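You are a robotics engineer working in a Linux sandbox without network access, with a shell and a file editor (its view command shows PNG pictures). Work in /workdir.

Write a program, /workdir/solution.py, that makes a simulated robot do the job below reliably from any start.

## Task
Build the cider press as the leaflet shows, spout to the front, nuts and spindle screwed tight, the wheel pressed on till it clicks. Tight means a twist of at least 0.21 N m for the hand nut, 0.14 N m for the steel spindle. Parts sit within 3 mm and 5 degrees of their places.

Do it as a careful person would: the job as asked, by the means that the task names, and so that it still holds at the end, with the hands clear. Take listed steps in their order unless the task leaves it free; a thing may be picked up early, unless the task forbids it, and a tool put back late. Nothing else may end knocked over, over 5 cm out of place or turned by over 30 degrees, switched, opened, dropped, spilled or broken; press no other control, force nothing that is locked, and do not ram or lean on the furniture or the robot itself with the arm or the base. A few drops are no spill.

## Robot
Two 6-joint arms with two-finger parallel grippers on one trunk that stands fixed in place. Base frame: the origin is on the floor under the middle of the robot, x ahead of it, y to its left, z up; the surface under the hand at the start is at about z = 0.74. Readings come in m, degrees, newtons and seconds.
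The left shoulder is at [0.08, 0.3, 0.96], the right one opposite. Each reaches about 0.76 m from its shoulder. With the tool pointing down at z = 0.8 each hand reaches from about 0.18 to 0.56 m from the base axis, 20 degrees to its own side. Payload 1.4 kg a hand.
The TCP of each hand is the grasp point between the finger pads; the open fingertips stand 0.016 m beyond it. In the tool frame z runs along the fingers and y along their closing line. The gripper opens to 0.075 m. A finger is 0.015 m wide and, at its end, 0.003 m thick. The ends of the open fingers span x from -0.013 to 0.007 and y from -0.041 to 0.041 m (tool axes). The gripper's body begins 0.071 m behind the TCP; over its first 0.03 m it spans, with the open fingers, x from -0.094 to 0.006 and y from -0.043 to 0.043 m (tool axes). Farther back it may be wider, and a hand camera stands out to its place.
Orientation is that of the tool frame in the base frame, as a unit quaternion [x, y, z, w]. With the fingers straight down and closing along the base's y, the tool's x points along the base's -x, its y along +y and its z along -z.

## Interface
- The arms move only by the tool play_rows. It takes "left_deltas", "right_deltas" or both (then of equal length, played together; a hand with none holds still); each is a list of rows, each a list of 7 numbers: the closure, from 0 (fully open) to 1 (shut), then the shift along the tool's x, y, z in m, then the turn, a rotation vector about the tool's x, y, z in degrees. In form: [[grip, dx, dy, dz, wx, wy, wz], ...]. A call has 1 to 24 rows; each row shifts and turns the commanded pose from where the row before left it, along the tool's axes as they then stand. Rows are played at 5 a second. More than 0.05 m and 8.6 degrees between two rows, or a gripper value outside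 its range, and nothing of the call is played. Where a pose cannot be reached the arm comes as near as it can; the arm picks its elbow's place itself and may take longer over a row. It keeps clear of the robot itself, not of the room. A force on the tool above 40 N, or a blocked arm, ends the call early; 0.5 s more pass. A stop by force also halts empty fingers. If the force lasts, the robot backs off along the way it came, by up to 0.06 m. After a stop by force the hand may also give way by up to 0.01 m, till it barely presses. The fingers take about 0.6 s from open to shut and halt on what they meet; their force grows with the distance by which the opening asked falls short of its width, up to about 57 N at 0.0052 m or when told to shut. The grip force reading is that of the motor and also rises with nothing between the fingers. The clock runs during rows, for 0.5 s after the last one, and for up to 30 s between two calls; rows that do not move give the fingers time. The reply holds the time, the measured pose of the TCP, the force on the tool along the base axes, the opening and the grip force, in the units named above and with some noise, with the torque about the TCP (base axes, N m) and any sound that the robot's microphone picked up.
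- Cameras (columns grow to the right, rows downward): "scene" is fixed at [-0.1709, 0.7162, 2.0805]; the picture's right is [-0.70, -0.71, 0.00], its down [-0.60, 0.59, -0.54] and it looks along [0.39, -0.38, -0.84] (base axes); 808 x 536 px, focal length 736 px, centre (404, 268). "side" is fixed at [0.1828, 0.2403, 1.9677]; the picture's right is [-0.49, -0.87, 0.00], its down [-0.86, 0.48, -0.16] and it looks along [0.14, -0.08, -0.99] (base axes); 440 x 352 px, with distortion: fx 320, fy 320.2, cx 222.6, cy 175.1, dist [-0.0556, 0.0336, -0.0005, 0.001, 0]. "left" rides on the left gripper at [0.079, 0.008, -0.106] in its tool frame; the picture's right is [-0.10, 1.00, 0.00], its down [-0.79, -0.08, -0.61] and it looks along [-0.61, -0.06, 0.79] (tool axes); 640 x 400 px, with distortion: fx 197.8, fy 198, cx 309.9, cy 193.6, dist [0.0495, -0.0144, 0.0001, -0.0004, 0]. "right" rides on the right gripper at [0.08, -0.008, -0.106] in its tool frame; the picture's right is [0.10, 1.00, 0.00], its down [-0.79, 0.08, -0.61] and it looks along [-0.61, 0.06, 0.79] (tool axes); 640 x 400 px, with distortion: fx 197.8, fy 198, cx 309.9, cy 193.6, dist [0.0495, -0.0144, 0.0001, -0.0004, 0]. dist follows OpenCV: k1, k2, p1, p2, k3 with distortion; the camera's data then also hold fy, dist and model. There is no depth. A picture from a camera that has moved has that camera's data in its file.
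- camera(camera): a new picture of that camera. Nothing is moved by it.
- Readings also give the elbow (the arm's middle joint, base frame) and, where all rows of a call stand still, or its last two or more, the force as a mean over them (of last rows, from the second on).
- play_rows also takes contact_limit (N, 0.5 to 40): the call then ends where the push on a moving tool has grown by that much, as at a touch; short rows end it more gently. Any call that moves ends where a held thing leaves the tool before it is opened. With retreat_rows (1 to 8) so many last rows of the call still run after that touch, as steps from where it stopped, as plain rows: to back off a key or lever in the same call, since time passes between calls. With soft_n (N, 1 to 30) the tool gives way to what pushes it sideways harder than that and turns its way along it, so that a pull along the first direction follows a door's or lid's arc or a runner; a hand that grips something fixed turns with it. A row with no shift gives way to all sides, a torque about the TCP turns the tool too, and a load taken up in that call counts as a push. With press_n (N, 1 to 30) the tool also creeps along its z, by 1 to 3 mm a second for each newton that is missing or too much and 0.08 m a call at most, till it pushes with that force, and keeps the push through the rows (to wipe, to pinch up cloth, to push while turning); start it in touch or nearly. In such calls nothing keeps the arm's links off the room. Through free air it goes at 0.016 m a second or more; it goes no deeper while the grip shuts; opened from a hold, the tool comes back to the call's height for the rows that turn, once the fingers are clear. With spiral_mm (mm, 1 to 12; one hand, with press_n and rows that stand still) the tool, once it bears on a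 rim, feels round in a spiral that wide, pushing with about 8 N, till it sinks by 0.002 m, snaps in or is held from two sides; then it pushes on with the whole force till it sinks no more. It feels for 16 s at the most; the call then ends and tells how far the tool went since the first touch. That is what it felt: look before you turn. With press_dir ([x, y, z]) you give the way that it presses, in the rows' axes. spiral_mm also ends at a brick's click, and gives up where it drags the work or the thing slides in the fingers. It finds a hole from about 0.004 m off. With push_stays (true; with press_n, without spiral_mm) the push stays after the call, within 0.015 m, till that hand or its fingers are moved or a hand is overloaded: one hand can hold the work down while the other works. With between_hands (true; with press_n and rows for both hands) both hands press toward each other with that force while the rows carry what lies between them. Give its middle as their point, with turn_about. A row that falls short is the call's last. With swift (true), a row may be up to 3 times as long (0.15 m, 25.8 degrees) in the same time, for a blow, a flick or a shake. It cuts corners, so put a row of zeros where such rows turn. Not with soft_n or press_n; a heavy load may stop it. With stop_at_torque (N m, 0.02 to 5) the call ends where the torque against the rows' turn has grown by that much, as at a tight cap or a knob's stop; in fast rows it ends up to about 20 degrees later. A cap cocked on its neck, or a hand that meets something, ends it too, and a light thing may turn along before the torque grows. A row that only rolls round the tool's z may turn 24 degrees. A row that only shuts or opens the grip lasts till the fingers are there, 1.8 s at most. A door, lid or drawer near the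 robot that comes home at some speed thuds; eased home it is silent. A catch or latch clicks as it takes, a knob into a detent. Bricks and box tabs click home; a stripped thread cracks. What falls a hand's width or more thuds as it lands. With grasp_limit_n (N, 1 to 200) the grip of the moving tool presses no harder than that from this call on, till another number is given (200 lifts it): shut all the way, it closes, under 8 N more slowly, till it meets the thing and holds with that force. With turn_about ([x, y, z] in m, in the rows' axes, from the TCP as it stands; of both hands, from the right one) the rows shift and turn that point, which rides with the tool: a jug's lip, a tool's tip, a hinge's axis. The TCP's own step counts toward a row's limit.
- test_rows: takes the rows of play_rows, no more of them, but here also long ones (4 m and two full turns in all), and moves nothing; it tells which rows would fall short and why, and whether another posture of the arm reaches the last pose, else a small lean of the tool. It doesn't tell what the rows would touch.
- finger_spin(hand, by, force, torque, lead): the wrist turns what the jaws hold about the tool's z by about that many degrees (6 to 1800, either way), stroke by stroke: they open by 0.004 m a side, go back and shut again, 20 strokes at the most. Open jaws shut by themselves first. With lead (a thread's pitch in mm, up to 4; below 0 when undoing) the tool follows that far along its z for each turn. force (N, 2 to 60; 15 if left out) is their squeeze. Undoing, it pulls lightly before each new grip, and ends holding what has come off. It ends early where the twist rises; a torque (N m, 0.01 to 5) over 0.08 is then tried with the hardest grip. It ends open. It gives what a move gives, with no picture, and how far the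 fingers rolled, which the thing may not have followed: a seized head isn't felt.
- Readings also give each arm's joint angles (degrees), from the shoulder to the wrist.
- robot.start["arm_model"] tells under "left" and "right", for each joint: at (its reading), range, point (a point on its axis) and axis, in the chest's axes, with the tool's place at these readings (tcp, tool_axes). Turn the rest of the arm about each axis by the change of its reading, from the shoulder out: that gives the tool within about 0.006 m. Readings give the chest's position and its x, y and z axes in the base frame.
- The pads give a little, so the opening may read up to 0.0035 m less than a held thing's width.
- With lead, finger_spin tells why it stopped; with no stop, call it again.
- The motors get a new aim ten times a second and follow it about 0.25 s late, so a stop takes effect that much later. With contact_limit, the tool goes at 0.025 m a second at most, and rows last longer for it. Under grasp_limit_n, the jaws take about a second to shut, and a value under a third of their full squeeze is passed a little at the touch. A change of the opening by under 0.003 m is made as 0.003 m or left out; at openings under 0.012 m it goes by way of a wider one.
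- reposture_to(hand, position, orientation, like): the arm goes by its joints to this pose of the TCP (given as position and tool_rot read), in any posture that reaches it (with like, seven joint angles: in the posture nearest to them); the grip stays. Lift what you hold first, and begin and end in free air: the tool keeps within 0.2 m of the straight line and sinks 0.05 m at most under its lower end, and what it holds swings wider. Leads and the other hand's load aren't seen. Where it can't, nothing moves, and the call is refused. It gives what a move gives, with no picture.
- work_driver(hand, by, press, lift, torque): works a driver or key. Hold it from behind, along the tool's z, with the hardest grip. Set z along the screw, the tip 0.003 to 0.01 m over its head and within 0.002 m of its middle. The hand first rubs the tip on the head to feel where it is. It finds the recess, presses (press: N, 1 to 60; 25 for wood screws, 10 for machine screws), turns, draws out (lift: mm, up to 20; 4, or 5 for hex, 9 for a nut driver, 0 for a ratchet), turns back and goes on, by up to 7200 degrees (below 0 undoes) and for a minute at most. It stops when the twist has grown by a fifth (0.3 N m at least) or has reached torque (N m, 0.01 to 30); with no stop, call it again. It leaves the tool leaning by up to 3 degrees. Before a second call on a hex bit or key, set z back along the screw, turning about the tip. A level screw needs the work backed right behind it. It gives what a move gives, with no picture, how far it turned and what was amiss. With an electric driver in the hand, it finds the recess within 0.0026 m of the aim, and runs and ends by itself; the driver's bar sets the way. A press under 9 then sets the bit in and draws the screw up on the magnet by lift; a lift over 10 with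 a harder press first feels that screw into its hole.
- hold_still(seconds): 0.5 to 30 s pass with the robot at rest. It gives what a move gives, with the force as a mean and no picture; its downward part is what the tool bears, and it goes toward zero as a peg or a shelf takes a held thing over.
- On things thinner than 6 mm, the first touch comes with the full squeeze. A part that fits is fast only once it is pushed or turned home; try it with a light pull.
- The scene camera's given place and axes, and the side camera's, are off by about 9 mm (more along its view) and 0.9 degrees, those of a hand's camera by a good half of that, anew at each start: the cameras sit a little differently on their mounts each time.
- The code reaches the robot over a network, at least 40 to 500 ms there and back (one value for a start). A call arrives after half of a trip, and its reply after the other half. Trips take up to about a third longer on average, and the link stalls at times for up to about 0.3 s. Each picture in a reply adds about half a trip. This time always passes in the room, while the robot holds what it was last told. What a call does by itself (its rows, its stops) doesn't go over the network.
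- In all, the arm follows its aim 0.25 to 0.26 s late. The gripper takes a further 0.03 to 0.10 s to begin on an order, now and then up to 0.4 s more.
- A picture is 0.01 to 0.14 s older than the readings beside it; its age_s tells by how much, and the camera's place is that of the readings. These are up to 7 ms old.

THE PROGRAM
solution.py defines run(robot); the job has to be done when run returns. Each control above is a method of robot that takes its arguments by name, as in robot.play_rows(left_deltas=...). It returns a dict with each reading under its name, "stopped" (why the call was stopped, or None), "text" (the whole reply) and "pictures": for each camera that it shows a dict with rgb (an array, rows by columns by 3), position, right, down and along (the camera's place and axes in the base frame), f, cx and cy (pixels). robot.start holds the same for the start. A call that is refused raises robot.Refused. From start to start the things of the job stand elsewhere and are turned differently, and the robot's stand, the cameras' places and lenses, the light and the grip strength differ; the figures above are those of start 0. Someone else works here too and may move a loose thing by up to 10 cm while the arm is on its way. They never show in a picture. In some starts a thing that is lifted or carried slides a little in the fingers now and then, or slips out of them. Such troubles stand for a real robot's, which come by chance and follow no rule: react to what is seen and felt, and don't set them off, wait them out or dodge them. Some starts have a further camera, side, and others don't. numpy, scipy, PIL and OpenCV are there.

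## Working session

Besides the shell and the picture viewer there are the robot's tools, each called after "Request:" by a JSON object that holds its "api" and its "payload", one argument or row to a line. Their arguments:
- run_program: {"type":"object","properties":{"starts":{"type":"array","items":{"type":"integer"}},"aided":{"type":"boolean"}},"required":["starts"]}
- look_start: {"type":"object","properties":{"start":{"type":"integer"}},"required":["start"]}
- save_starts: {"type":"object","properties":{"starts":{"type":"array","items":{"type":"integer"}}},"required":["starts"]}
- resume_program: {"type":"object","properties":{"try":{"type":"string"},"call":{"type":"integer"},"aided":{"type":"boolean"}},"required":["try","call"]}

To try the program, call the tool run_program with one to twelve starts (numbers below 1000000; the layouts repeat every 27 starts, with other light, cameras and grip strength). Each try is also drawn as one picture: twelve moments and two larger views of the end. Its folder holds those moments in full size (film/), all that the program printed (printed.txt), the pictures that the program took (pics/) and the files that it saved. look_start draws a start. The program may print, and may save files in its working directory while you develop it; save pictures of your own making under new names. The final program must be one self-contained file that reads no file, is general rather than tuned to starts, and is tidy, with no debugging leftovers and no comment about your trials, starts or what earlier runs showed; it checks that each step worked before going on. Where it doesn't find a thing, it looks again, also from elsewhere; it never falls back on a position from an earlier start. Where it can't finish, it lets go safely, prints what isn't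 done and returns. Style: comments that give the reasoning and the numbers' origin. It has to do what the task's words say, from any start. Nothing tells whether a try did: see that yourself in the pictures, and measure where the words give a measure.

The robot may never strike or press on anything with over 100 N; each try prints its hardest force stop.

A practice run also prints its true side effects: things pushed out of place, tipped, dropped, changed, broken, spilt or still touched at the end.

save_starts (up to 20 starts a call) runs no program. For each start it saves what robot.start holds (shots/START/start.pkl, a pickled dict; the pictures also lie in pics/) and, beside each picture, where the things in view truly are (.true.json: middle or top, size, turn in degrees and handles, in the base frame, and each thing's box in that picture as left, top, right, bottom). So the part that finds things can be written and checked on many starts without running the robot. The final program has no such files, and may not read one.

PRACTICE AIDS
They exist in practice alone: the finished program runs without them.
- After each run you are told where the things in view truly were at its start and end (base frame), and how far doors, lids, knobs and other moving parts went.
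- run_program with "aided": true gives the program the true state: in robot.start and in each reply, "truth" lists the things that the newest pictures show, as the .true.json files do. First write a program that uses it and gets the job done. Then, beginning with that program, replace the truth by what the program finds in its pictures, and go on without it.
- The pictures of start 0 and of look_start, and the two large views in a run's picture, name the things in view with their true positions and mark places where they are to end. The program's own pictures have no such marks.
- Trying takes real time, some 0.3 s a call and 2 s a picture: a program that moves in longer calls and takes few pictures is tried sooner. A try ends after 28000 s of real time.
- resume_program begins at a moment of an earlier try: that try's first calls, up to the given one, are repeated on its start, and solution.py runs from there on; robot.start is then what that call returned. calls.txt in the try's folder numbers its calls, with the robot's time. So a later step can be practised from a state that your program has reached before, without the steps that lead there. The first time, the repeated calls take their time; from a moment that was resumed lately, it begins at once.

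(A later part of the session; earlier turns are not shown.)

```bash
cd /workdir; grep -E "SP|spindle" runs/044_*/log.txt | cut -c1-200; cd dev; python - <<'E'
from devrun import *
import pickle
for s in (286,313):
    print(open(f'/workdir/runs/044_start{s}/log.txt').read().split('SP')[1][-700:])
E
sed -n 1080,1345p sol.py
```

```text
runs/044_start286/log.txt:    spindle 0.57 71  F [0.1 0.4 0.7] w74.9   
runs/044_start286/log.txt:SP [0.82 0.45 0.75] tilt 80.74925367688621 True ([349, -388, 746], -146.0) [np.float64(inf), np.float64(inf)]
runs/044_start286/log.txt:    find spindle 0.65 [0.82 0.54 0.75] tilt 93 True 99  F [ 2.2  0.4 -0.3] w74.9 m80/84  
runs/044_start286/log.txt:    find spindle 0.57 [0.82 0.54 0.75] tilt 83 True 99  F [ 2.2  0.4 -0.3] w74.9 m80/84  
runs/044_start286/log.txt:SP [0.82 0.54 0.75] tilt 90.93442263930709 False ([349, -388, 746], -146.0) [np.float64(inf), np.float64(inf)]
runs/044_start313/log.txt:    spindle 0.55 71  F [0.6 0.5 0.8] w75.1   
runs/044_start313/log.txt:SP [ 0.36 -0.38  0.75] tilt 78.85274696394087 True ([349, -388, 746], -146.0) [np.float64(inf), np.float64(inf)]
runs/044_start313/log.txt:    find spindle 0.77 [ 0.35 -0.39  0.75] tilt 66 True 90  F [ 0.2 -0.5  0.9] w75.1 m88/100  
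runs/044_start313/log.txt:    find spindle 0.39 [ 0.35 -0.39  0.75] tilt 79 True 90  F [ 0.2 -0.5  0.9] w75.1 m88/100  
runs/044_start313/log.txt:SP [ 0.35 -0.39  0.75] tilt 63.046360657054535 False ([349, -388, 746], -146.0) [np.float64(inf), np.float64(0.545640929131466)]
 [0.82 0.45 0.75] tilt 80.74925367688621 True ([349, -388, 746], -146.0) [np.float64(inf), np.float64(inf)]
  #76 l cam 0.8mm 0.11° (0.1s) 
  #79 l cam 0.5mm 0.24° (0.1s) 
  #83 l cam 0.3mm 0.10° (0.1s) 
  #87 l cam 1.0mm 0.32° (0.2s) 
  #91 l cam 1.8mm 0.32° (0.2s) bas93/15
  #95 l cam 1.0mm 0.29° (0.1s) 
  #99 l cam 1.3mm 0.17° (0.3s) bas90/129 hoo30/10
    find spindle 0.65 [0.82 0.54 0.75] tilt 93 True 99  F [ 2.2  0.4 -0.3] w74.9 m80/84  
    find spindle 0.57 [0.82 0.54 0.75] tilt 83 True 99  F [ 2.2  0.4 -0.3] w74.9 m80/84  

 [ 0.36 -0.38  0.75] tilt 78.85274696394087 True ([349, -388, 746], -146.0) [np.float64(inf), np.float64(inf)]
  #74 r cam 0.8mm 0.26° (0.2s) bas98/178
  #77 r cam 0.7mm 0.19° (0.2s) bas94/186
  #81 r cam 1.3mm 0.45° (0.1s) 
  #84 r cam 1.4mm 0.25° (0.2s) 
  #87 r cam 2.1mm 0.44° (0.2s) 
  #90 r cam 1.6mm 0.31° (0.2s) bas98/84 bea42/69
    find spindle 0.77 [ 0.35 -0.39  0.75] tilt 66 True 90  F [ 0.2 -0.5  0.9] w75.1 m88/100  
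    find spindle 0.39 [ 0.35 -0.39  0.75] tilt 79 True 90  F [ 0.2 -0.5  0.9] w75.1 m88/100  



def spread_of(pose):
    """How far off a thing may be that was found at this pose.  One that does not lie flat may lean in any way."""
    return SEEN_FROM_AFAR if abs(pose[2, 2]) > 0.99 else ROLLING


class Thing:
    """A thing with its pose, which is given in the tool's axes while an arm holds it."""

    def __init__(self, kind, slot):
        self.kind, self.slot, self.pose, self.holder, self.on = kind, slot, None, None, None
        self.seated, self.lost, self.fallen = False, False, False
        # How many points of its outline the last picture should show, and the share that it did show.
        self.points, self.match = 0, 0.0
        # In how many pictures running it should have been plain to see, and was not.
        self.misses = 0
        # The share that bears its pose out.  Steel on the grey table shows the fewest edges.
        self.least = 0.35 if kind.shape.stuff[0] == STEEL else 0.45

    def place(self):
        return self.pose if self.holder is None else self.holder.tool() @ self.pose

    def middle(self):
        return apply(self.place(), self.kind.shape.middle)

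    def confirmed(self):
        return self.points > 0 and self.match > self.least

    def carrier(self):
        """What is moved when this thing is: a stave in the rack goes with the rack."""
        return self.on if self.on is not None and self.on.kind is RACK else self


class Shot:
    """A hand camera's picture with the robot as it stood."""

    def __init__(self, arm, other):
        # A move of either arm brings the readings of both.
        newest = max(arm.reply, other.reply, key=lambda reply: reply["t"])
        for each in (arm, other):
            if each.reply is not newest:
                each.note(newest)
        self.arm, self.joints, self.width = arm, arm.joints, round(arm.width / MM)
        self.picture = Picture(arm.robot.camera(camera=arm.hand)["pictures"][arm.hand])
        self.other = other.outline()

    def aim(self):
        """Bring the picture's pose up to date with the calibration.  Returns the robot as a scene."""
        self.picture.pose = self.arm.camera(self.joints)
        return [(hand_shape(self.width), self.arm.tool(self.joints))] + self.other


class World:
    def __init__(self, arms):
        self.arms, self.things, self.rng = arms, [], np.random.default_rng(0)
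        self.slots = dict(zip(arms, np.arange(2 * len(ERROR_SPREAD)).reshape(2, -1)))
        self.cov = np.diag(np.tile(ERROR_SPREAD, 2) ** 2)
        self.last_joints = {arm: arm.joints for arm in arms}

    def other(self, arm):
        return self.arms[1 - self.arms.index(arm)]

    def all_of(self, kind):
        return [thing for thing in self.things if thing.kind is kind]

    def scene(self, without=()):
        return [(thing.kind.shape, thing.place()) for thing in self.things if thing not in without]

    def add(self, kind, pose, spread, on=None):
        self.things.append(Thing(kind, np.arange(6) + len(self.cov)))
        self.cov = np.pad(self.cov, (0, 6))
        self.put(self.things[-1], pose, spread, on=on)
        return self.things[-1]

    def riders(self, thing):
        """All that sits on a thing, and what sits on that."""
        return [rider for each in self.things if each.on is thing for rider in (each, *self.riders(each))]

    def put(self, thing, pose, spread, holder=None, on=None):
        """Start afresh with a thing's pose: lying, held by an arm, or sitting on another thing."""
        carried = {each: inverse(thing.pose) @ each.pose for each in self.things if each.on is thing}
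        if thing.holder is not None:
            thing.holder.held = None
        if holder is not None:
            holder.held = thing
        thing.pose, thing.holder, thing.on = pose, holder, on
        carry, source = (np.zeros((6, 6)), thing) if on is None else (carry_step(inverse(pose) @ on.pose), on)
        self.cov[thing.slot] = carry @ self.cov[source.slot]
        self.cov[:, thing.slot] = self.cov[:, source.slot] @ carry.T
        for each in carried:
            each.on = None
        self.loosen(thing, spread)
        for each, relative in carried.items() if thing.kind is RACK else ():
            self.put(each, pose @ relative, SEATED, on=thing)

    def loosen(self, thing, spread):
        """Allow for a thing having moved: a held one about the TCP, a lying one about its middle, with its riders."""
        about, all_moved = np.eye(4) if thing.holder is not None else shift(*thing.middle()), [thing, *self.riders(thing)]
        carry = np.vstack([carry_step(inverse(each.pose) @ about) * spread for each in all_moved])
        slots = np.concatenate([each.slot for each in all_moved])
        self.cov[np.ix_(slots, slots)] += carry @ carry.T

    def loosen_about_foot(self, thing, spread):
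        """The same by a step in the thing's own axes."""
        self.cov[thing.slot, thing.slot] += spread ** 2

    def tie(self, thing, on, off, spread):
        """Take in that a thing sits on another, within `spread` of a place from which it seems to be `off`."""
        tie = np.zeros((6, len(self.cov)))
        tie[:, thing.slot], tie[:, on.slot] = np.eye(6), -carry_step(inverse(thing.pose) @ on.pose)
        gain = self.cov @ tie.T @ np.linalg.inv(tie @ self.cov @ tie.T + np.diag(spread) ** 2)
        self._change(-gain @ off)
        self.cov -= gain @ tie @ self.cov

    def anchor(self, thing):
        """From now on measure all places from this fixed thing, since a common error of all does no harm."""
        tie = self.cov[:, thing.slot]
        self.cov -= tie @ np.linalg.solve(tie[thing.slot] + np.diag(np.repeat([1e-9, 1e-4], 3)), tie.T)

    def _forget(self, arm, errors, kept):
        slot = self.slots[arm][errors]
        arm.errors[errors] *= kept
        self.cov[slot] *= np.reshape(kept, (-1, 1))
        self.cov[:, slot] *= kept
        self.cov[slot, slot] += (1 - kept ** 2) * ERROR_SPREAD[errors] ** 2

    def _wander(self, arm, joints):
        """The unexplained rest of an arm's error is forgotten over about 15 degrees of travel, its play sooner."""
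        turns = np.abs(joints - self.last_joints[arm])
        kept = np.exp(-(size(turns) + 0.3) / 15)
        self._forget(arm, WANDER, kept)
        self._forget(arm, LOOSE, 0.9 * kept * np.exp(-turns / 1.5))
        self.last_joints[arm] = joints

    def _drift(self, arm, place, joints):
        """How each error of an arm moves its tool or camera, as steps in the base frame."""
        nudges = np.vstack([0 * ERROR_SPREAD, np.diag(ERROR_SPREAD * 0.01)])
        poses = place(np.tile(joints, (len(nudges), 1)), arm.errors + nudges)
        drift = np.zeros((6, len(self.cov)))
        drift[:, self.slots[arm]] = to_step(poses[1:] @ inverse(poses[0])).T / (ERROR_SPREAD * 0.01)
        return drift

    def _ties(self, shot):
        """For each thing, and last for the fingers: how the filter's numbers move it against the camera."""
        camera = self._drift(shot.arm, shot.arm.camera, shot.joints)
        tools = {arm: self._drift(arm, arm.tool, shot.joints if arm is shot.arm else arm.joints) for arm in self.arms}
        ties = []
        for thing in self.things:
            ties.append(carry_step(inverse(thing.place())) @ (tools.get(thing.holder, 0) - camera))
            ties[-1][:, thing.slot] += np.eye(6)
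        return ties + [carry_step(inverse(shot.arm.tool(shot.joints))) @ (tools[shot.arm] - camera)]

    def _change(self, change):
        for arm in self.arms:
            arm.errors = arm.errors + change[self.slots[arm]]
        for thing in self.things:
            thing.pose = thing.pose @ from_step(change[thing.slot])

    def steer(self, shot, base):
        """Match the base's plate by its colour while an arm is still too far off for edges.

        Poses are drawn from what the filter allows, then again and again from round the best of them.
        Returns whether wood was found within the plate's outline and none beside it.
        """
        picture, robot = shot.picture, shot.aim()
        picture.balance(robot)
        wood = (2 * picture.likeness(WOOD) - 1) * picture.uncovered(robot)
        view, points, signs = inverse(picture.pose) @ base.pose, [], []
        for inward in (-25, -12, -4, 4, 12, 40):
            corners = oblong(inward - PLATE[0], PLATE[0] - inward, inward - PLATE[1], PLATE[1] - inward) * MM
            for one, other in zip(corners, np.roll(corners, 1, 0)):
                # A side that faces the camera ends at the table, the others at the plate's top.
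                height = PLATE_TOP * MM * ((inverse(view)[:2, 3] - one) @ (one + other) < 0)
                points += [(*point, height) for point in np.linspace(one, other, 8, endpoint=False)]
                signs += [np.sign(inward)] * 8
        tie = self._ties(shot)[self.things.index(base)]
        allowed = tie @ self.cov @ tie.T
        best = self.rng.multivariate_normal(np.zeros(6), allowed, 100)
        for _ in range(12):
            steps = self.rng.multivariate_normal(best.mean(0), 1.7 * np.cov(best.T), 1000)
            pixels = picture.pixels(apply(view @ from_step(steps), points))
            shown = picture.sample(pixels, wood) * picture.inside(pixels) * signs
            score = shown.mean(1) - 0.004 * (steps @ np.linalg.inv(allowed) * steps).sum(1)
            best = steps[np.argsort(-score)[:80]]
        if score.max() < 0.55:
            return False
        rough = 2 * np.cov(best.T) + np.diag(np.array([0.001, 0.001, 0.001, 0.3, 0.3, 0.3]) ** 2)
        self._change(self.cov @ tie.T @ np.linalg.solve(allowed + rough, best.mean(0)))
        return True

    def _match(self, shot, index, tie, wider=1):
        allowed = wider ** 2 * (1.5 * tie @ self.cov @ tie.T + 4 * FIT_ERROR)
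        return Match(shot.picture, self.scene() + shot.aim(), index, allowed, self.rng)

    def _match_again(self, shot, index, tie, match):
        """Search wider where a poor match may have a plain cause, and keep what is found only if it is clearly better.

        The base cannot move, so the arm has; a held part may have slid in the fingers; a stave may lean in its slot.
        """
        thing, before, loose = self.things[index], self.cov, self.slots[shot.arm][WANDER.start:]
        for wider in (3, 8) if thing.holder is not None else (3,) * (thing.kind in (BASE, STAVE)):
            self.cov = before.copy()
            if thing.holder is not None:
                self.loosen(thing, wider * SLIDE)
            elif thing.kind is STAVE:
                self.loosen_about_foot(thing, LEANING)
            again = self._match(shot, index, tie, wider if thing.kind is BASE else 1)
            if again.points > 20 and again.share > max(match.share + 0.15, thing.least + 0.25):
                self.cov[loose, loose] += 4 * ERROR_SPREAD[WANDER.start:] ** 2 * (thing.kind is BASE)
                return again
        self.cov = before
        return match

    def _fit_error(self, shot, thing):
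        """What a picture gets wrong about a thing.

        Only its size tells the distance of a thing that rides with the camera.  Blur makes that a few tenths of a
        millimetre wrong, and alike in every picture, so it counts as ten times that.
        """
        sight = np.r_[thing.kind.shape.middle - apply(inverse(thing.place()), shot.picture.pose[:3, 3]), 0, 0, 0]
        return FIT_ERROR + np.outer(sight, sight) * (0.003 / thing.kind.shape.radius) ** 2 * (thing.holder is shot.arm)

    def _correct(self, tie, match, error):
        gain = match.gain(self.cov, tie, error)
        self._change(gain @ match.pull)
        self.cov -= gain @ match.firm @ tie @ self.cov
        self.cov = (self.cov + self.cov.T) / 2

    def absorb(self, shot):
        """Correct arms and things by a picture, the plainest first.  What it does not bear out is left as it is."""
        arm, other = shot.arm, self.other(shot.arm)
        self._wander(arm, shot.joints)
        self._wander(other, other.joints)
        shot.picture.balance(self.scene() + shot.aim())
        ties = self._ties(shot)
        fingers = self._match(shot, len(self.things), ties[-1])
        if fingers.share > 0.6:
            self._correct(ties[-1], fingers, 9 * FIT_ERROR)
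        sizes = [thing.kind.shape.radius / size(thing.middle() - shot.picture.pose[:3, 3]) for thing in self.things]
        for index in sorted(range(len(sizes)), key=lambda k: -sizes[k] * self.things[k].least ** 6):
            thing = self.things[index]
            if sizes[index] < 0.05:
                thing.points = 0
                continue
            match = self._match(shot, index, ties[index])
            if match.points > (30 if thing.holder is None else 20) and match.share < 0.8:
                match = self._match_again(shot, index, ties[index], match)
            thing.points, thing.match = match.points, match.share
            if thing.confirmed():
                self._correct(ties[index], match, self._fit_error(shot, thing))
                thing.misses = 0
            elif match.points > 50 and match.share < 0.3:
                thing.misses += 1
        shot.aim()

    def look(self, arm):
        shot = Shot(arm, self.other(arm))
        self.absorb(shot)
        return shot

# --------------------------------------------------------------------------------------
# Finding things anywhere on the table, from pictures laid out as if seen from above.
# --------------------------------------------------------------------------------------

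CELL = 0.003
```

```bash
cd /workdir; wc -l dev/src/*.py; ls runs | tail -20
```

```text
     7 dev/src/00_head.py
   262 dev/src/10_geometry.py
   114 dev/src/20_robot.py
   117 dev/src/30_parts.py
   270 dev/src/40_vision.py
   282 dev/src/50_arm.py
   281 dev/src/60_world.py
   151 dev/src/65_search.py
   124 dev/src/70_routes.py
    72 dev/src/75_holds.py
   230 dev/src/80_survey.py
   312 dev/src/85_handling.py
   238 dev/src/87_fetching.py
    79 dev/src/88_screwing.py
   186 dev/src/90_building.py
  2725 total
041_start230
042_start216
042_start222
042_start224
042_start226
042_start230
043_start271
043_start274
043_start277
043_start280
043_start282
043_start284
043_start286
043_start287
043_start288
043_start289
043_start291
043_start293
044_start286
044_start313
```

```bash
cd /workdir/dev/src; cat 80_survey.py 90_building.py
```

```text
# --------------------------------------------------------------------------------------
# Getting about, and getting to know the table.
# --------------------------------------------------------------------------------------

# High up and out to its own side, an arm is in nobody's way or view.
PARKED = {hand: np.array([52 * side, -8, 85, 55, 0, 0]) for hand, side in SIDE.items()}


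def missing(thing):
    thing.lost = True
    return Trouble(f"the {thing.kind.name} is not where it was")


class Bench:
    def __init__(self, robot):
        self.arms = [Arm(robot, hand) for hand in SIDE]
        self.world = World(self.arms)
        self.rng = np.random.default_rng(0)
        # A fit to a picture that breaks down in its numbers (a ValueError) is a mishap like any other.
        self.mishaps = (Trouble, robot.Refused, ValueError)
        # All that is taken for granted of the base: it stands somewhere within reach, about square to the robot.
        self.base = self.world.add(BASE, shift(0.57, 0.05, TABLE_Z), (0.08, 0.14, 0.0001, 0.01, 0.01, 8))

    def look(self, arm):
        return self.world.look(arm)

    def obstacles(self, arm, without=()):
        return self.world.scene([arm.held, *without]) + self.world.other(arm).outline()

    def can_go(self, arm, joints, opening=None):
        """Go to a posture by a free way if there is one.  The wrist trails by up to 0.02 m at full pace."""
        arm.pin()
        opening = arm.opening if opening is None else opening
        width = max(opening, arm.width) if arm.held is None else arm.width
        for spare, pace in ((0.03, 1.0), (0.015, 0.6), (0.008, 0.45), (0.004, 0.3)):
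            stops = route(arm, joints, self.obstacles(arm), width, spare, self.rng)
            if stops is not None:
                arm.follow(stops, pace if arm.held is None else min(pace, 0.7), opening=opening)
                return True
        return False

    def go(self, arm, joints, opening=None):
        if not self.can_go(arm, joints, opening):
            raise Trouble(f"no free way was found for the {arm.hand} arm")

    def is_parked(self, arm):
        return travel(arm.joints, PARKED[arm.hand]) < 0.5

    def park(self, arm):
        if not self.is_parked(arm):
            self.go(arm, PARKED[arm.hand])

    def view(self, arm, target, distance, unlike=(), across=None):
        """A picture of a place, or None if this arm cannot see it."""
        for farther in (1, 1.2, 1.45):
            joints = viewpoint(arm, np.asarray(target), distance * farther, self.obstacles(arm), self.rng, unlike, across)
            if joints is not None and self.can_go(arm, joints, WIDEST if arm.held is None else None):
                return Shot(arm, self.world.other(arm))
        return None

    def get_clear(self, arm):
        """After a mishap: open an empty hand and draw it back, then go straight up till there is room."""
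        arm.halt()
        tool = arm.tool()
        if arm.held is None and arm.opening == 0:
            arm.set_fingers(arm.width + 0.012)
        if arm.held is None and np.isfinite(strain(arm.joints_to(tool @ shift(z=-STANDOFF)))):
            arm.follow(arm.line(tool := tool @ shift(z=-STANDOFF)), 0.3)
        heights = np.arange(0.03, 0.14, 0.01)
        joints = arm.joints_to(moved(tool, heights[:, None] * UP))
        room = clearance(arm, joints, arm.width, self.obstacles(arm), 0.01, arm.cargo())
        room = np.where(np.isfinite(strain(joints)), np.minimum(room, 1), -np.inf)
        if np.isfinite(room.max()):
            arm.follow(arm.line(arm.tool(joints[room.argmax()])), 0.2, free=False)

    def views_of(self, target, distance, seen):
        """Pictures of a place from ever new sides, by the nearer arm if it can.  `seen` gathers them."""
        for arm in sorted(self.arms, key=lambda arm: size(target - shoulder(arm.hand)[:3, 3]) + (arm.held is not None)):
            for _ in range(3):
                if size(target - shoulder(arm.hand)[:3, 3]) > 0.85 + distance / 2:
                    break
                self.park(self.world.other(arm))
                shot = self.view(arm, target, distance, [shot.joints for shot in seen if shot.arm is arm])
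                if shot is None:
                    break
                self.world.absorb(shot)
                seen.append(shot)
                yield shot

    def confirm(self, thing, seen):
        """Whether close pictures show a thing where it is thought to be: one of them plainly, or two fairly."""
        margin = -0.1
        for _ in itertools.islice(self.views_of(thing.middle(), 0.18 + 0.6 * thing.kind.shape.radius, seen), 3):
            margin += min(thing.points / 30, 1) * (thing.match - thing.least - 0.15)
            if not -0.3 < margin < 0.05:
                break
        return margin >= 0.05 and (thing.kind is not PAN or self.find_spout(thing, seen))

    def find_spout(self, pan, seen):
        """Whether pictures show the pan's spout plainly.  The bowl alone looks alike in eight turns."""
        turns, allowed = turn_z(np.arange(0, 360, 5)), np.diag(np.array([0.0007, 0.0007, 0.0005, 0.2, 0.2, 2]) ** 2)
        borne, points = np.zeros((2, len(turns)))
        shots = [shot for shot in seen if size(shot.picture.pose[:3, 3] - pan.middle()) < 0.45]
        for _ in range(8):
            for shot in shots:
                others = [(BOWL.shape, pan.pose)] + self.world.scene([pan]) + shot.aim()
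                for k, pose in enumerate(pan.pose @ turns):
                    match = Match(shot.picture, [(SPOUT.shape, pose)] + others, 0, allowed, self.rng)
                    borne[k], points[k] = borne[k] + match.share * match.points, points[k] + match.points
            # The spout has about 0.7 of its outline borne out, a bare stretch of the wall 0.4 at the most.
            shares = borne / (points + 20)
            if shares.max() > 0.55:
                if 1 < shares.argmax() < len(turns) - 1:
                    self.world.put(pan, pan.pose @ turns[shares.argmax()], SEEN_FROM_AFAR)
                return True
            # A stretch that no picture has shown yet is as good a guess as a fair match.
            guess = turns[((borne + 10) / (points + 20)).argmax()]
            shots = list(itertools.islice(self.views_of(apply(pan.pose @ guess, SPOUT.shape.middle), 0.25, seen), 1))
        return False

    def find(self, thing):
        """Look for a thing: where it was, then round that place, then all over the table."""
        if thing.carrier() is not thing:
            self.find(thing.carrier())
        kind, before, on, last, shots = thing.kind, thing.pose, thing.on, thing.middle(), []
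        group = [thing, *self.world.riders(thing)]
        if kind is RACK and len(group) > 1:
            kind = rack_with([scaled(inverse(before) @ each.pose, 1 / MM) for each in group[1:]], 1)
        self.world.loosen(thing, NUDGED)
        found = not thing.fallen and self.confirm(thing, shots)
        for middle, half in ((last, (0.14, 0.14)), (last, (0.2, 0.2)), self.whole_table()):
            if found:
                break
            self.world.put(thing, before, ASKEW, on=on)
            if middle is last:
                list(itertools.islice(self.views_of(last * [1, 1, 0] + TABLE_Z * UP, 0.2 + half[0], shots), 2))
            else:
                shots += [shot for arm in self.arms for shot in self.look_over(arm)]
            known = self.world.scene(group)
            chart = Chart(shots, known, middle, half)
            # From above some things look alike either way up, and one that has not fallen hardly lies another way.
            guesses = chart.likely(kind, kind.rests, known, self.rng)[:2]
            for fall in kind.falls:
                share, pose = chart.likely(kind, [fall], known, self.rng)[0]
                guesses.append((share - (0.02 if thing.fallen else 0.15), pose))
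            for share, pose in sorted(guesses, key=lambda guess: -guess[0])[:2]:
                if not found and share > thing.least:
                    self.world.put(thing, pose, spread_of(pose))
                    found = self.confirm(thing, shots)
                    thing.seated &= not found
                self.report("find %s %.2f %s tilt %.0f %s" % (kind.name, share, thing.middle().round(3), lean_of(pose), found), thing, None, self.arms[0])
        for each in group:
            each.misses = 0
        if not found:
            self.world.put(thing, before, ASKEW, on=on)
            raise Trouble(f"the {kind.name} was not found")
        thing.lost = thing.fallen = False

    def calibrate(self, arm):
        """Learn an arm's errors from the fixed base, seen in postures as unlike as can be."""
        # The base is still bare, so a picture counts only if it shows nearly all the edges that it should.
        shots, good, usual, self.base.least = [], 0, self.base.least, 0.72
        for _ in range(14):
            target = self.base.pose[:3, 3] + self.rng.normal(0, 0.03 if good else 0.06, 3) * [1, 1, 0]
            shot = self.view(arm, target, 0.43 if good < 2 else 0.38, [shot.joints for shot in shots])
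            if shot is not None:
                shots.append(shot)
                if good >= 3 or self.world.steer(shot, self.base):
                    self.world.absorb(shot)
                    good += self.base.confirmed()
            if good == 5:
                self.base.least = usual
                return shots
        raise Trouble(f"the {arm.hand} camera did not find the base")

    def whole_table(self):
        """Middle and half sizes of the stretch of table round the base that an arm could reach."""
        return self.base.pose[:3, 3] - (0.03, 0, 0), (0.26, 0.64)

    def look_over(self, arm):
        """Pictures of the arm's own half of the table, each so far ahead of the base and to the side of it."""
        shots = []
        self.park(self.world.other(arm))
        for ahead, aside in ((-0.17, 0.05), (-0.13, 0.27), (0.1, 0.25), (0.05, 0.47), (-0.13, 0.47)):
            shot = self.view(arm, self.base.pose[:3, 3] + [ahead, aside * SIDE[arm.hand], 0], 0.37)
            if shot is not None:
                self.world.absorb(shot)
                shots.append(shot)
        return shots

    def add(self, kind, pose):
        if kind is FULL_RACK:
            rack = self.world.add(RACK, pose, SEEN_FROM_AFAR)
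            for slot in RACK_SLOTS:
                self.world.add(STAVE, pose @ scaled(slot, MM), SEATED, on=rack)
        else:
            self.world.add(kind, pose, spread_of(pose))

    def table_outline(self):
        """What is surely table: all that lies between the things.  The spindle may have rolled over the edge."""
        corners = [apply(thing.pose, thing.kind.shape.corners) for thing in self.world.things if thing.kind is not SPINDLE]
        return ConvexHull(np.vstack(corners)[:, :2]).equations

    def survey(self):
        shots = []
        for arm in self.arms:
            # Back and up is free: the arm came from there, and the rods stand farther out.
            arm.pin(moved(arm.read, (-0.04, 0, 0.11)))
        for arm in self.arms:
            self.park(self.world.other(arm))
            shots += self.calibrate(arm) + self.look_over(arm)
        self.world.anchor(self.base)
        # Steel is grey like the table and known only by edges, so it is sought when the rest can be left out.
        for kinds in ((FULL_RACK, BEAM, HOOP, RING, RAM, WHEEL, CUP, NUT, NUT), (PAN,), (SPINDLE,)):
            chart = Chart(shots, self.world.scene(), *self.whole_table())
            for kind in kinds:
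                share, pose = chart.likely(kind, kind.rests, self.world.scene(), self.rng)[0]
                self.add(kind, pose)
                # True finds have shares of about 0.7 to 0.95, false ones up to 0.6.
                self.world.things[-1].lost = share < 0.7 and kind not in (FULL_RACK, CUP)
                self.report("%s %.2f" % (kind.name, share), None, None, self.arms[0])
            for shot in shots:
                self.world.absorb(shot)
        for thing in self.world.things:
            thing.misses = 0
        for arm in self.arms:
            arm.floor = TABLE_Z
        self.table = self.table_outline()
        pan, = self.world.all_of(PAN)
        pan.lost = pan.lost or not self.find_spout(pan, shots)
# --------------------------------------------------------------------------------------
# The job, step by step as on the leaflet.
# --------------------------------------------------------------------------------------

# A part with this much play or more is set onto the axis of the press by sight.
ROOMY = 0.0009
# How many mishaps one part may have before the job is given up.
PATIENCE = 10


class Builder(Screwer):
    def plan(self):
        """The seats in the leaflet's order.  Heights follow from the parts' sizes, the lead-ins from their edges."""
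        base = self.base
        pan, ring, hoop, beam, spindle = (self.world.all_of(kind)[0] for kind in (PAN, RING, HOOP, BEAM, SPINDLE))
        # The hoop takes the top 12 mm of the staves.
        hoop_z = SLOT_FLOOR + STAVE_TOP - 12
        # The pan's spout goes between two pins 16 mm high, then its bowl between four studs 9 mm high.
        return [Seat(PAN, base, shift(z=PLATE_TOP), entry=16, lip=9, free=2, play=2),
                Seat(RING, pan, shift(z=PAN_FLOOR), entry=8, free=2.5, play=0.9),
                *(Seat(STAVE, ring, turn_z(45 * k) @ shift(60.4, 0, SLOT_FLOOR) @ turn_z(90), entry=16, free=8, sway=2)
                  for k in range(8)),
                Seat(HOOP, ring, shift(z=hoop_z), entry=12, free=3, play=3),
                Seat(RAM, hoop, shift(z=BOSS_TOP - PAN_FLOOR - hoop_z), entry=101, free=3, play=3),
                Seat(BEAM, base, shift(z=SHOULDER_Z) @ turn_z(90), entry=ROD_TOP - SHOULDER_Z, free=3),
                # A nut slides 10.5 mm down its rod before it bites, the spindle 25.5 mm down its hole.
                *(Seat(NUT, base, shift(0, y, ROD_TOP - 10.5), entry=11.2, spins=True,
                       thread=Thread(1.25, SHOULDER_Z + BEAM_TOP, 0.21)) for y in (-ROD_Y, ROD_Y)),
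                Seat(SPINDLE, beam, shift(z=BEAM_TOP - 25.5), entry=25.5, free=5, spins=True,
                     thread=Thread(1.75, PLATE_TOP + BOSS_TOP + RAM_TOP + 1, 0.14)),
                Seat(WHEEL, spindle, shift(z=66.7), entry=11.6, free=3, spins=True)]

    def order_staves(self):
        """Sort the staves' seats so that none bars the way to a later one.

        The order is found from its end: last comes the seat that is easiest with all the others filled.
        """
        seats = [seat for seat in self.seats if seat.kind is STAVE]
        first = self.seats.index(seats[0])
        takes = np.array([[self.site_of(stave, seats[0], arm).cost for arm in self.arms] for stave in self.world.all_of(STAVE)])
        while seats:
            last = min(seats, key=lambda seat: self.costs_to(
                seat, takes, self.world.scene() + [(STAVE.shape, other.pose()) for other in seats if other is not seat]).mean())
            seats.remove(last)
            self.seats[first + len(seats)] = last
        self.report(" ".join("%d" % (round(yaw_of(seat.relative) / 45 - 2) % 8) for seat in self.seats if seat.kind is STAVE), None, None, self.arms[0])

    def drift(self, thing):
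        """How far a part is off the axis of the press.  The pan shares its own with the ring that sits in it."""
        parts = [thing, *self.world.all_of(RING)] if thing.kind is PAN else [thing]
        return np.mean([self.off_axis(part.pose) for part in parts], 0)

    def drag_pan(self, pan):
        """Drag the pan, with all that stands in it, onto the axis: by its spout, with a pull that grows till it slides."""
        (grips, holds), scene = holds_of(SPOUT), self.world.scene([pan]) + [(BOWL.shape, pan.pose)]
        site = min((Site(arm, SPOUT, pan.pose, 0, scene) for arm in self.arms), key=lambda site: site.cost.min())
        if not np.isfinite(site.cost.min()):
            raise NoWay("no hand gets at the spout")
        arm, hold = site.arm, site.cost.argmin()
        self.reach_for(pan, arm, grips[hold], holds[hold])
        self.shut_on(pan, arm)
        self.report("drag %s tilt %.0f cost %.1f" % (arm.hand, lean_of(arm.tool() @ turn_x(180)), site.cost.min()), None, None, arm)
        way, seen_at, middle = -self.drift(pan), arm.tool(), (inverse(arm.tool()) @ pan.pose)[:3, 3]
        goal = arm.joints_to(moved(arm.tool(), way))
        turns = np.sign(goal - arm.joints)
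        # The pull is aimed through the pan's middle.  Once that slides, it goes about 5 mm for each further newton.
        for pull in np.arange(0, 9, 0.2):
            arm.play([arm.aim(goal, turns, pull, unit(way), middle)] * 2)
            if size((arm.tool() - seen_at)[:3] @ (0, 0, PAD, 1)) > 0.0005:
                self.world.loosen(pan, 2 * CREEP)
                self.look(arm)
                seen_at = arm.tool()
                self.report("pull %.1f %s" % (pull, self.drift(pan) / MM), pan, None, arm)
                if -self.drift(pan) @ unit(way) < 0.0005:
                    break
        arm.push([0])
        self.back_off(arm)

    def true_up(self, kind):
        """See whether a seated part has crept near the 3 mm that are allowed, and if so centre it."""
        seat = next(seat for seat in self.seats if seat.kind is kind)
        for tries_left in (3, 2, 1, 0):
            self.world.loosen(seat.thing, 2 * CREEP)
            list(itertools.islice(self.views_of(seat.thing.middle(), 0.23, []), 2))
            self.report("drift %s %s" % (kind.name, self.drift(seat.thing) / MM), seat.thing, None, self.arms[0])
            # Pictures tell it to better than a millimetre.
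            if size(self.drift(seat.thing)) < 0.0017 or not tries_left:
                break
            try:
                if kind is PAN:
                    self.drag_pan(seat.thing)
                else:
                    self.fetch([seat.thing], seat)
                    self.centre(seat.thing, seat)
                    self.let_go(seat.thing, seat)
            except NoWay:
                if not seat.thing.seated:
                    raise
                break
        if size(self.drift(seat.thing)) > 0.003:
            print(f"The {kind.name} stays {size(self.drift(seat.thing)) / MM:.1f} mm off the axis.")

    def fit(self, seat):
        """Bring a part into its seat, from whatever state an earlier mishap has left it in."""
        if seat.thing is None or not (seat.thing.seated and seat.has(seat.thing)):
            loose = [each for each in self.world.all_of(seat.kind) if not each.seated]
            thing = self.fetch([each for each in loose if each.holder or seat.has(each)][:1] or loose, seat)
            if not seat.has(thing):
                thing.holder.sounds = ""
                self.carry_to(thing, seat)
                self.insert(thing, seat)
            if seat.play >= ROOMY:
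                self.centre(thing, seat)
            if seat.kind is WHEEL:
                self.press_home(thing)
            self.let_go(thing, seat)
        if seat.thread:
            self.screw(seat.thing, seat.thread, seat.failures)
        # Putting things into the pan shifts it.  It is set right for the hoop, and all again while there is still room.
        if seat is [each for each in self.seats if each.kind is STAVE][-1]:
            self.true_up(PAN)
        for kind in (PAN, HOOP, RAM) if seat.kind is RAM else ():
            self.true_up(kind)
        if seat.kind is RING:
            self.order_staves()
        seat.done = True

    def recover(self):
        """Find out what the hands still hold, and get them clear."""
        for arm in self.arms:
            thing = arm.held
            arm.note(arm.robot.hold_still(seconds=1))
            if thing is not None and arm.is_empty():
                self.world.put(thing, moved(thing.kind.rests[0], thing.middle() * [1, 1, 0] + TABLE_Z * UP), ROLLING)
                thing.lost = thing.fallen = True
            if not self.is_parked(arm):
                self.get_clear(arm)

    def look_for_strays(self):
        """Find the things that pictures have not shown in their places.  Staves are loose till the hoop is on."""
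        hoop, = self.world.all_of(HOOP)
        for thing in self.world.things:
            loose = not thing.seated or (thing.kind is STAVE and not hoop.seated)
            if thing.holder is None and thing is not self.base and (thing.lost or (loose and thing.misses > 1)):
                self.find(thing)
        for seat in self.seats:
            seat.done = seat.done and seat.thing.seated

    def build(self):
        troubled = False
        while seat := self.next_seat():
            try:
                if troubled:
                    self.recover()
                self.look_for_strays()
                self.fit(seat := self.next_seat())
                troubled = False
            except self.mishaps as trouble:
                print(f"While fitting the {seat.kind.name}: {trouble}.")
                troubled, seat.regrip = True, isinstance(trouble, BadHold)
                seat.failures += 3 if isinstance(trouble, NoWay) else 1
                if seat.failures > PATIENCE:
                    raise

    def leave(self):
        """Put down what is still held, and take the hands away."""
        for arm, attempt in itertools.product(self.arms, range(3)):
            with contextlib.suppress(*self.mishaps):
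                if attempt and (arm.held is not None or not self.is_parked(arm)):
                    self.recover()
                if arm.held is not None:
                    (self.put_aside if attempt < 2 else self.lay_down)(arm.held)
                self.park(arm)


def run(robot):
    builder = Builder(robot)
    try:
        builder.survey()
        builder.seats = builder.plan()
        builder.build()
        print("The cider press is built.")
    except builder.mishaps as trouble:
        left = [seat.kind.name for seat in builder.seats if not seat.done]
        print(f"Given up: {trouble}.  Not done: {', '.join(left) or 'all of it'}.")
    builder.leave()
```

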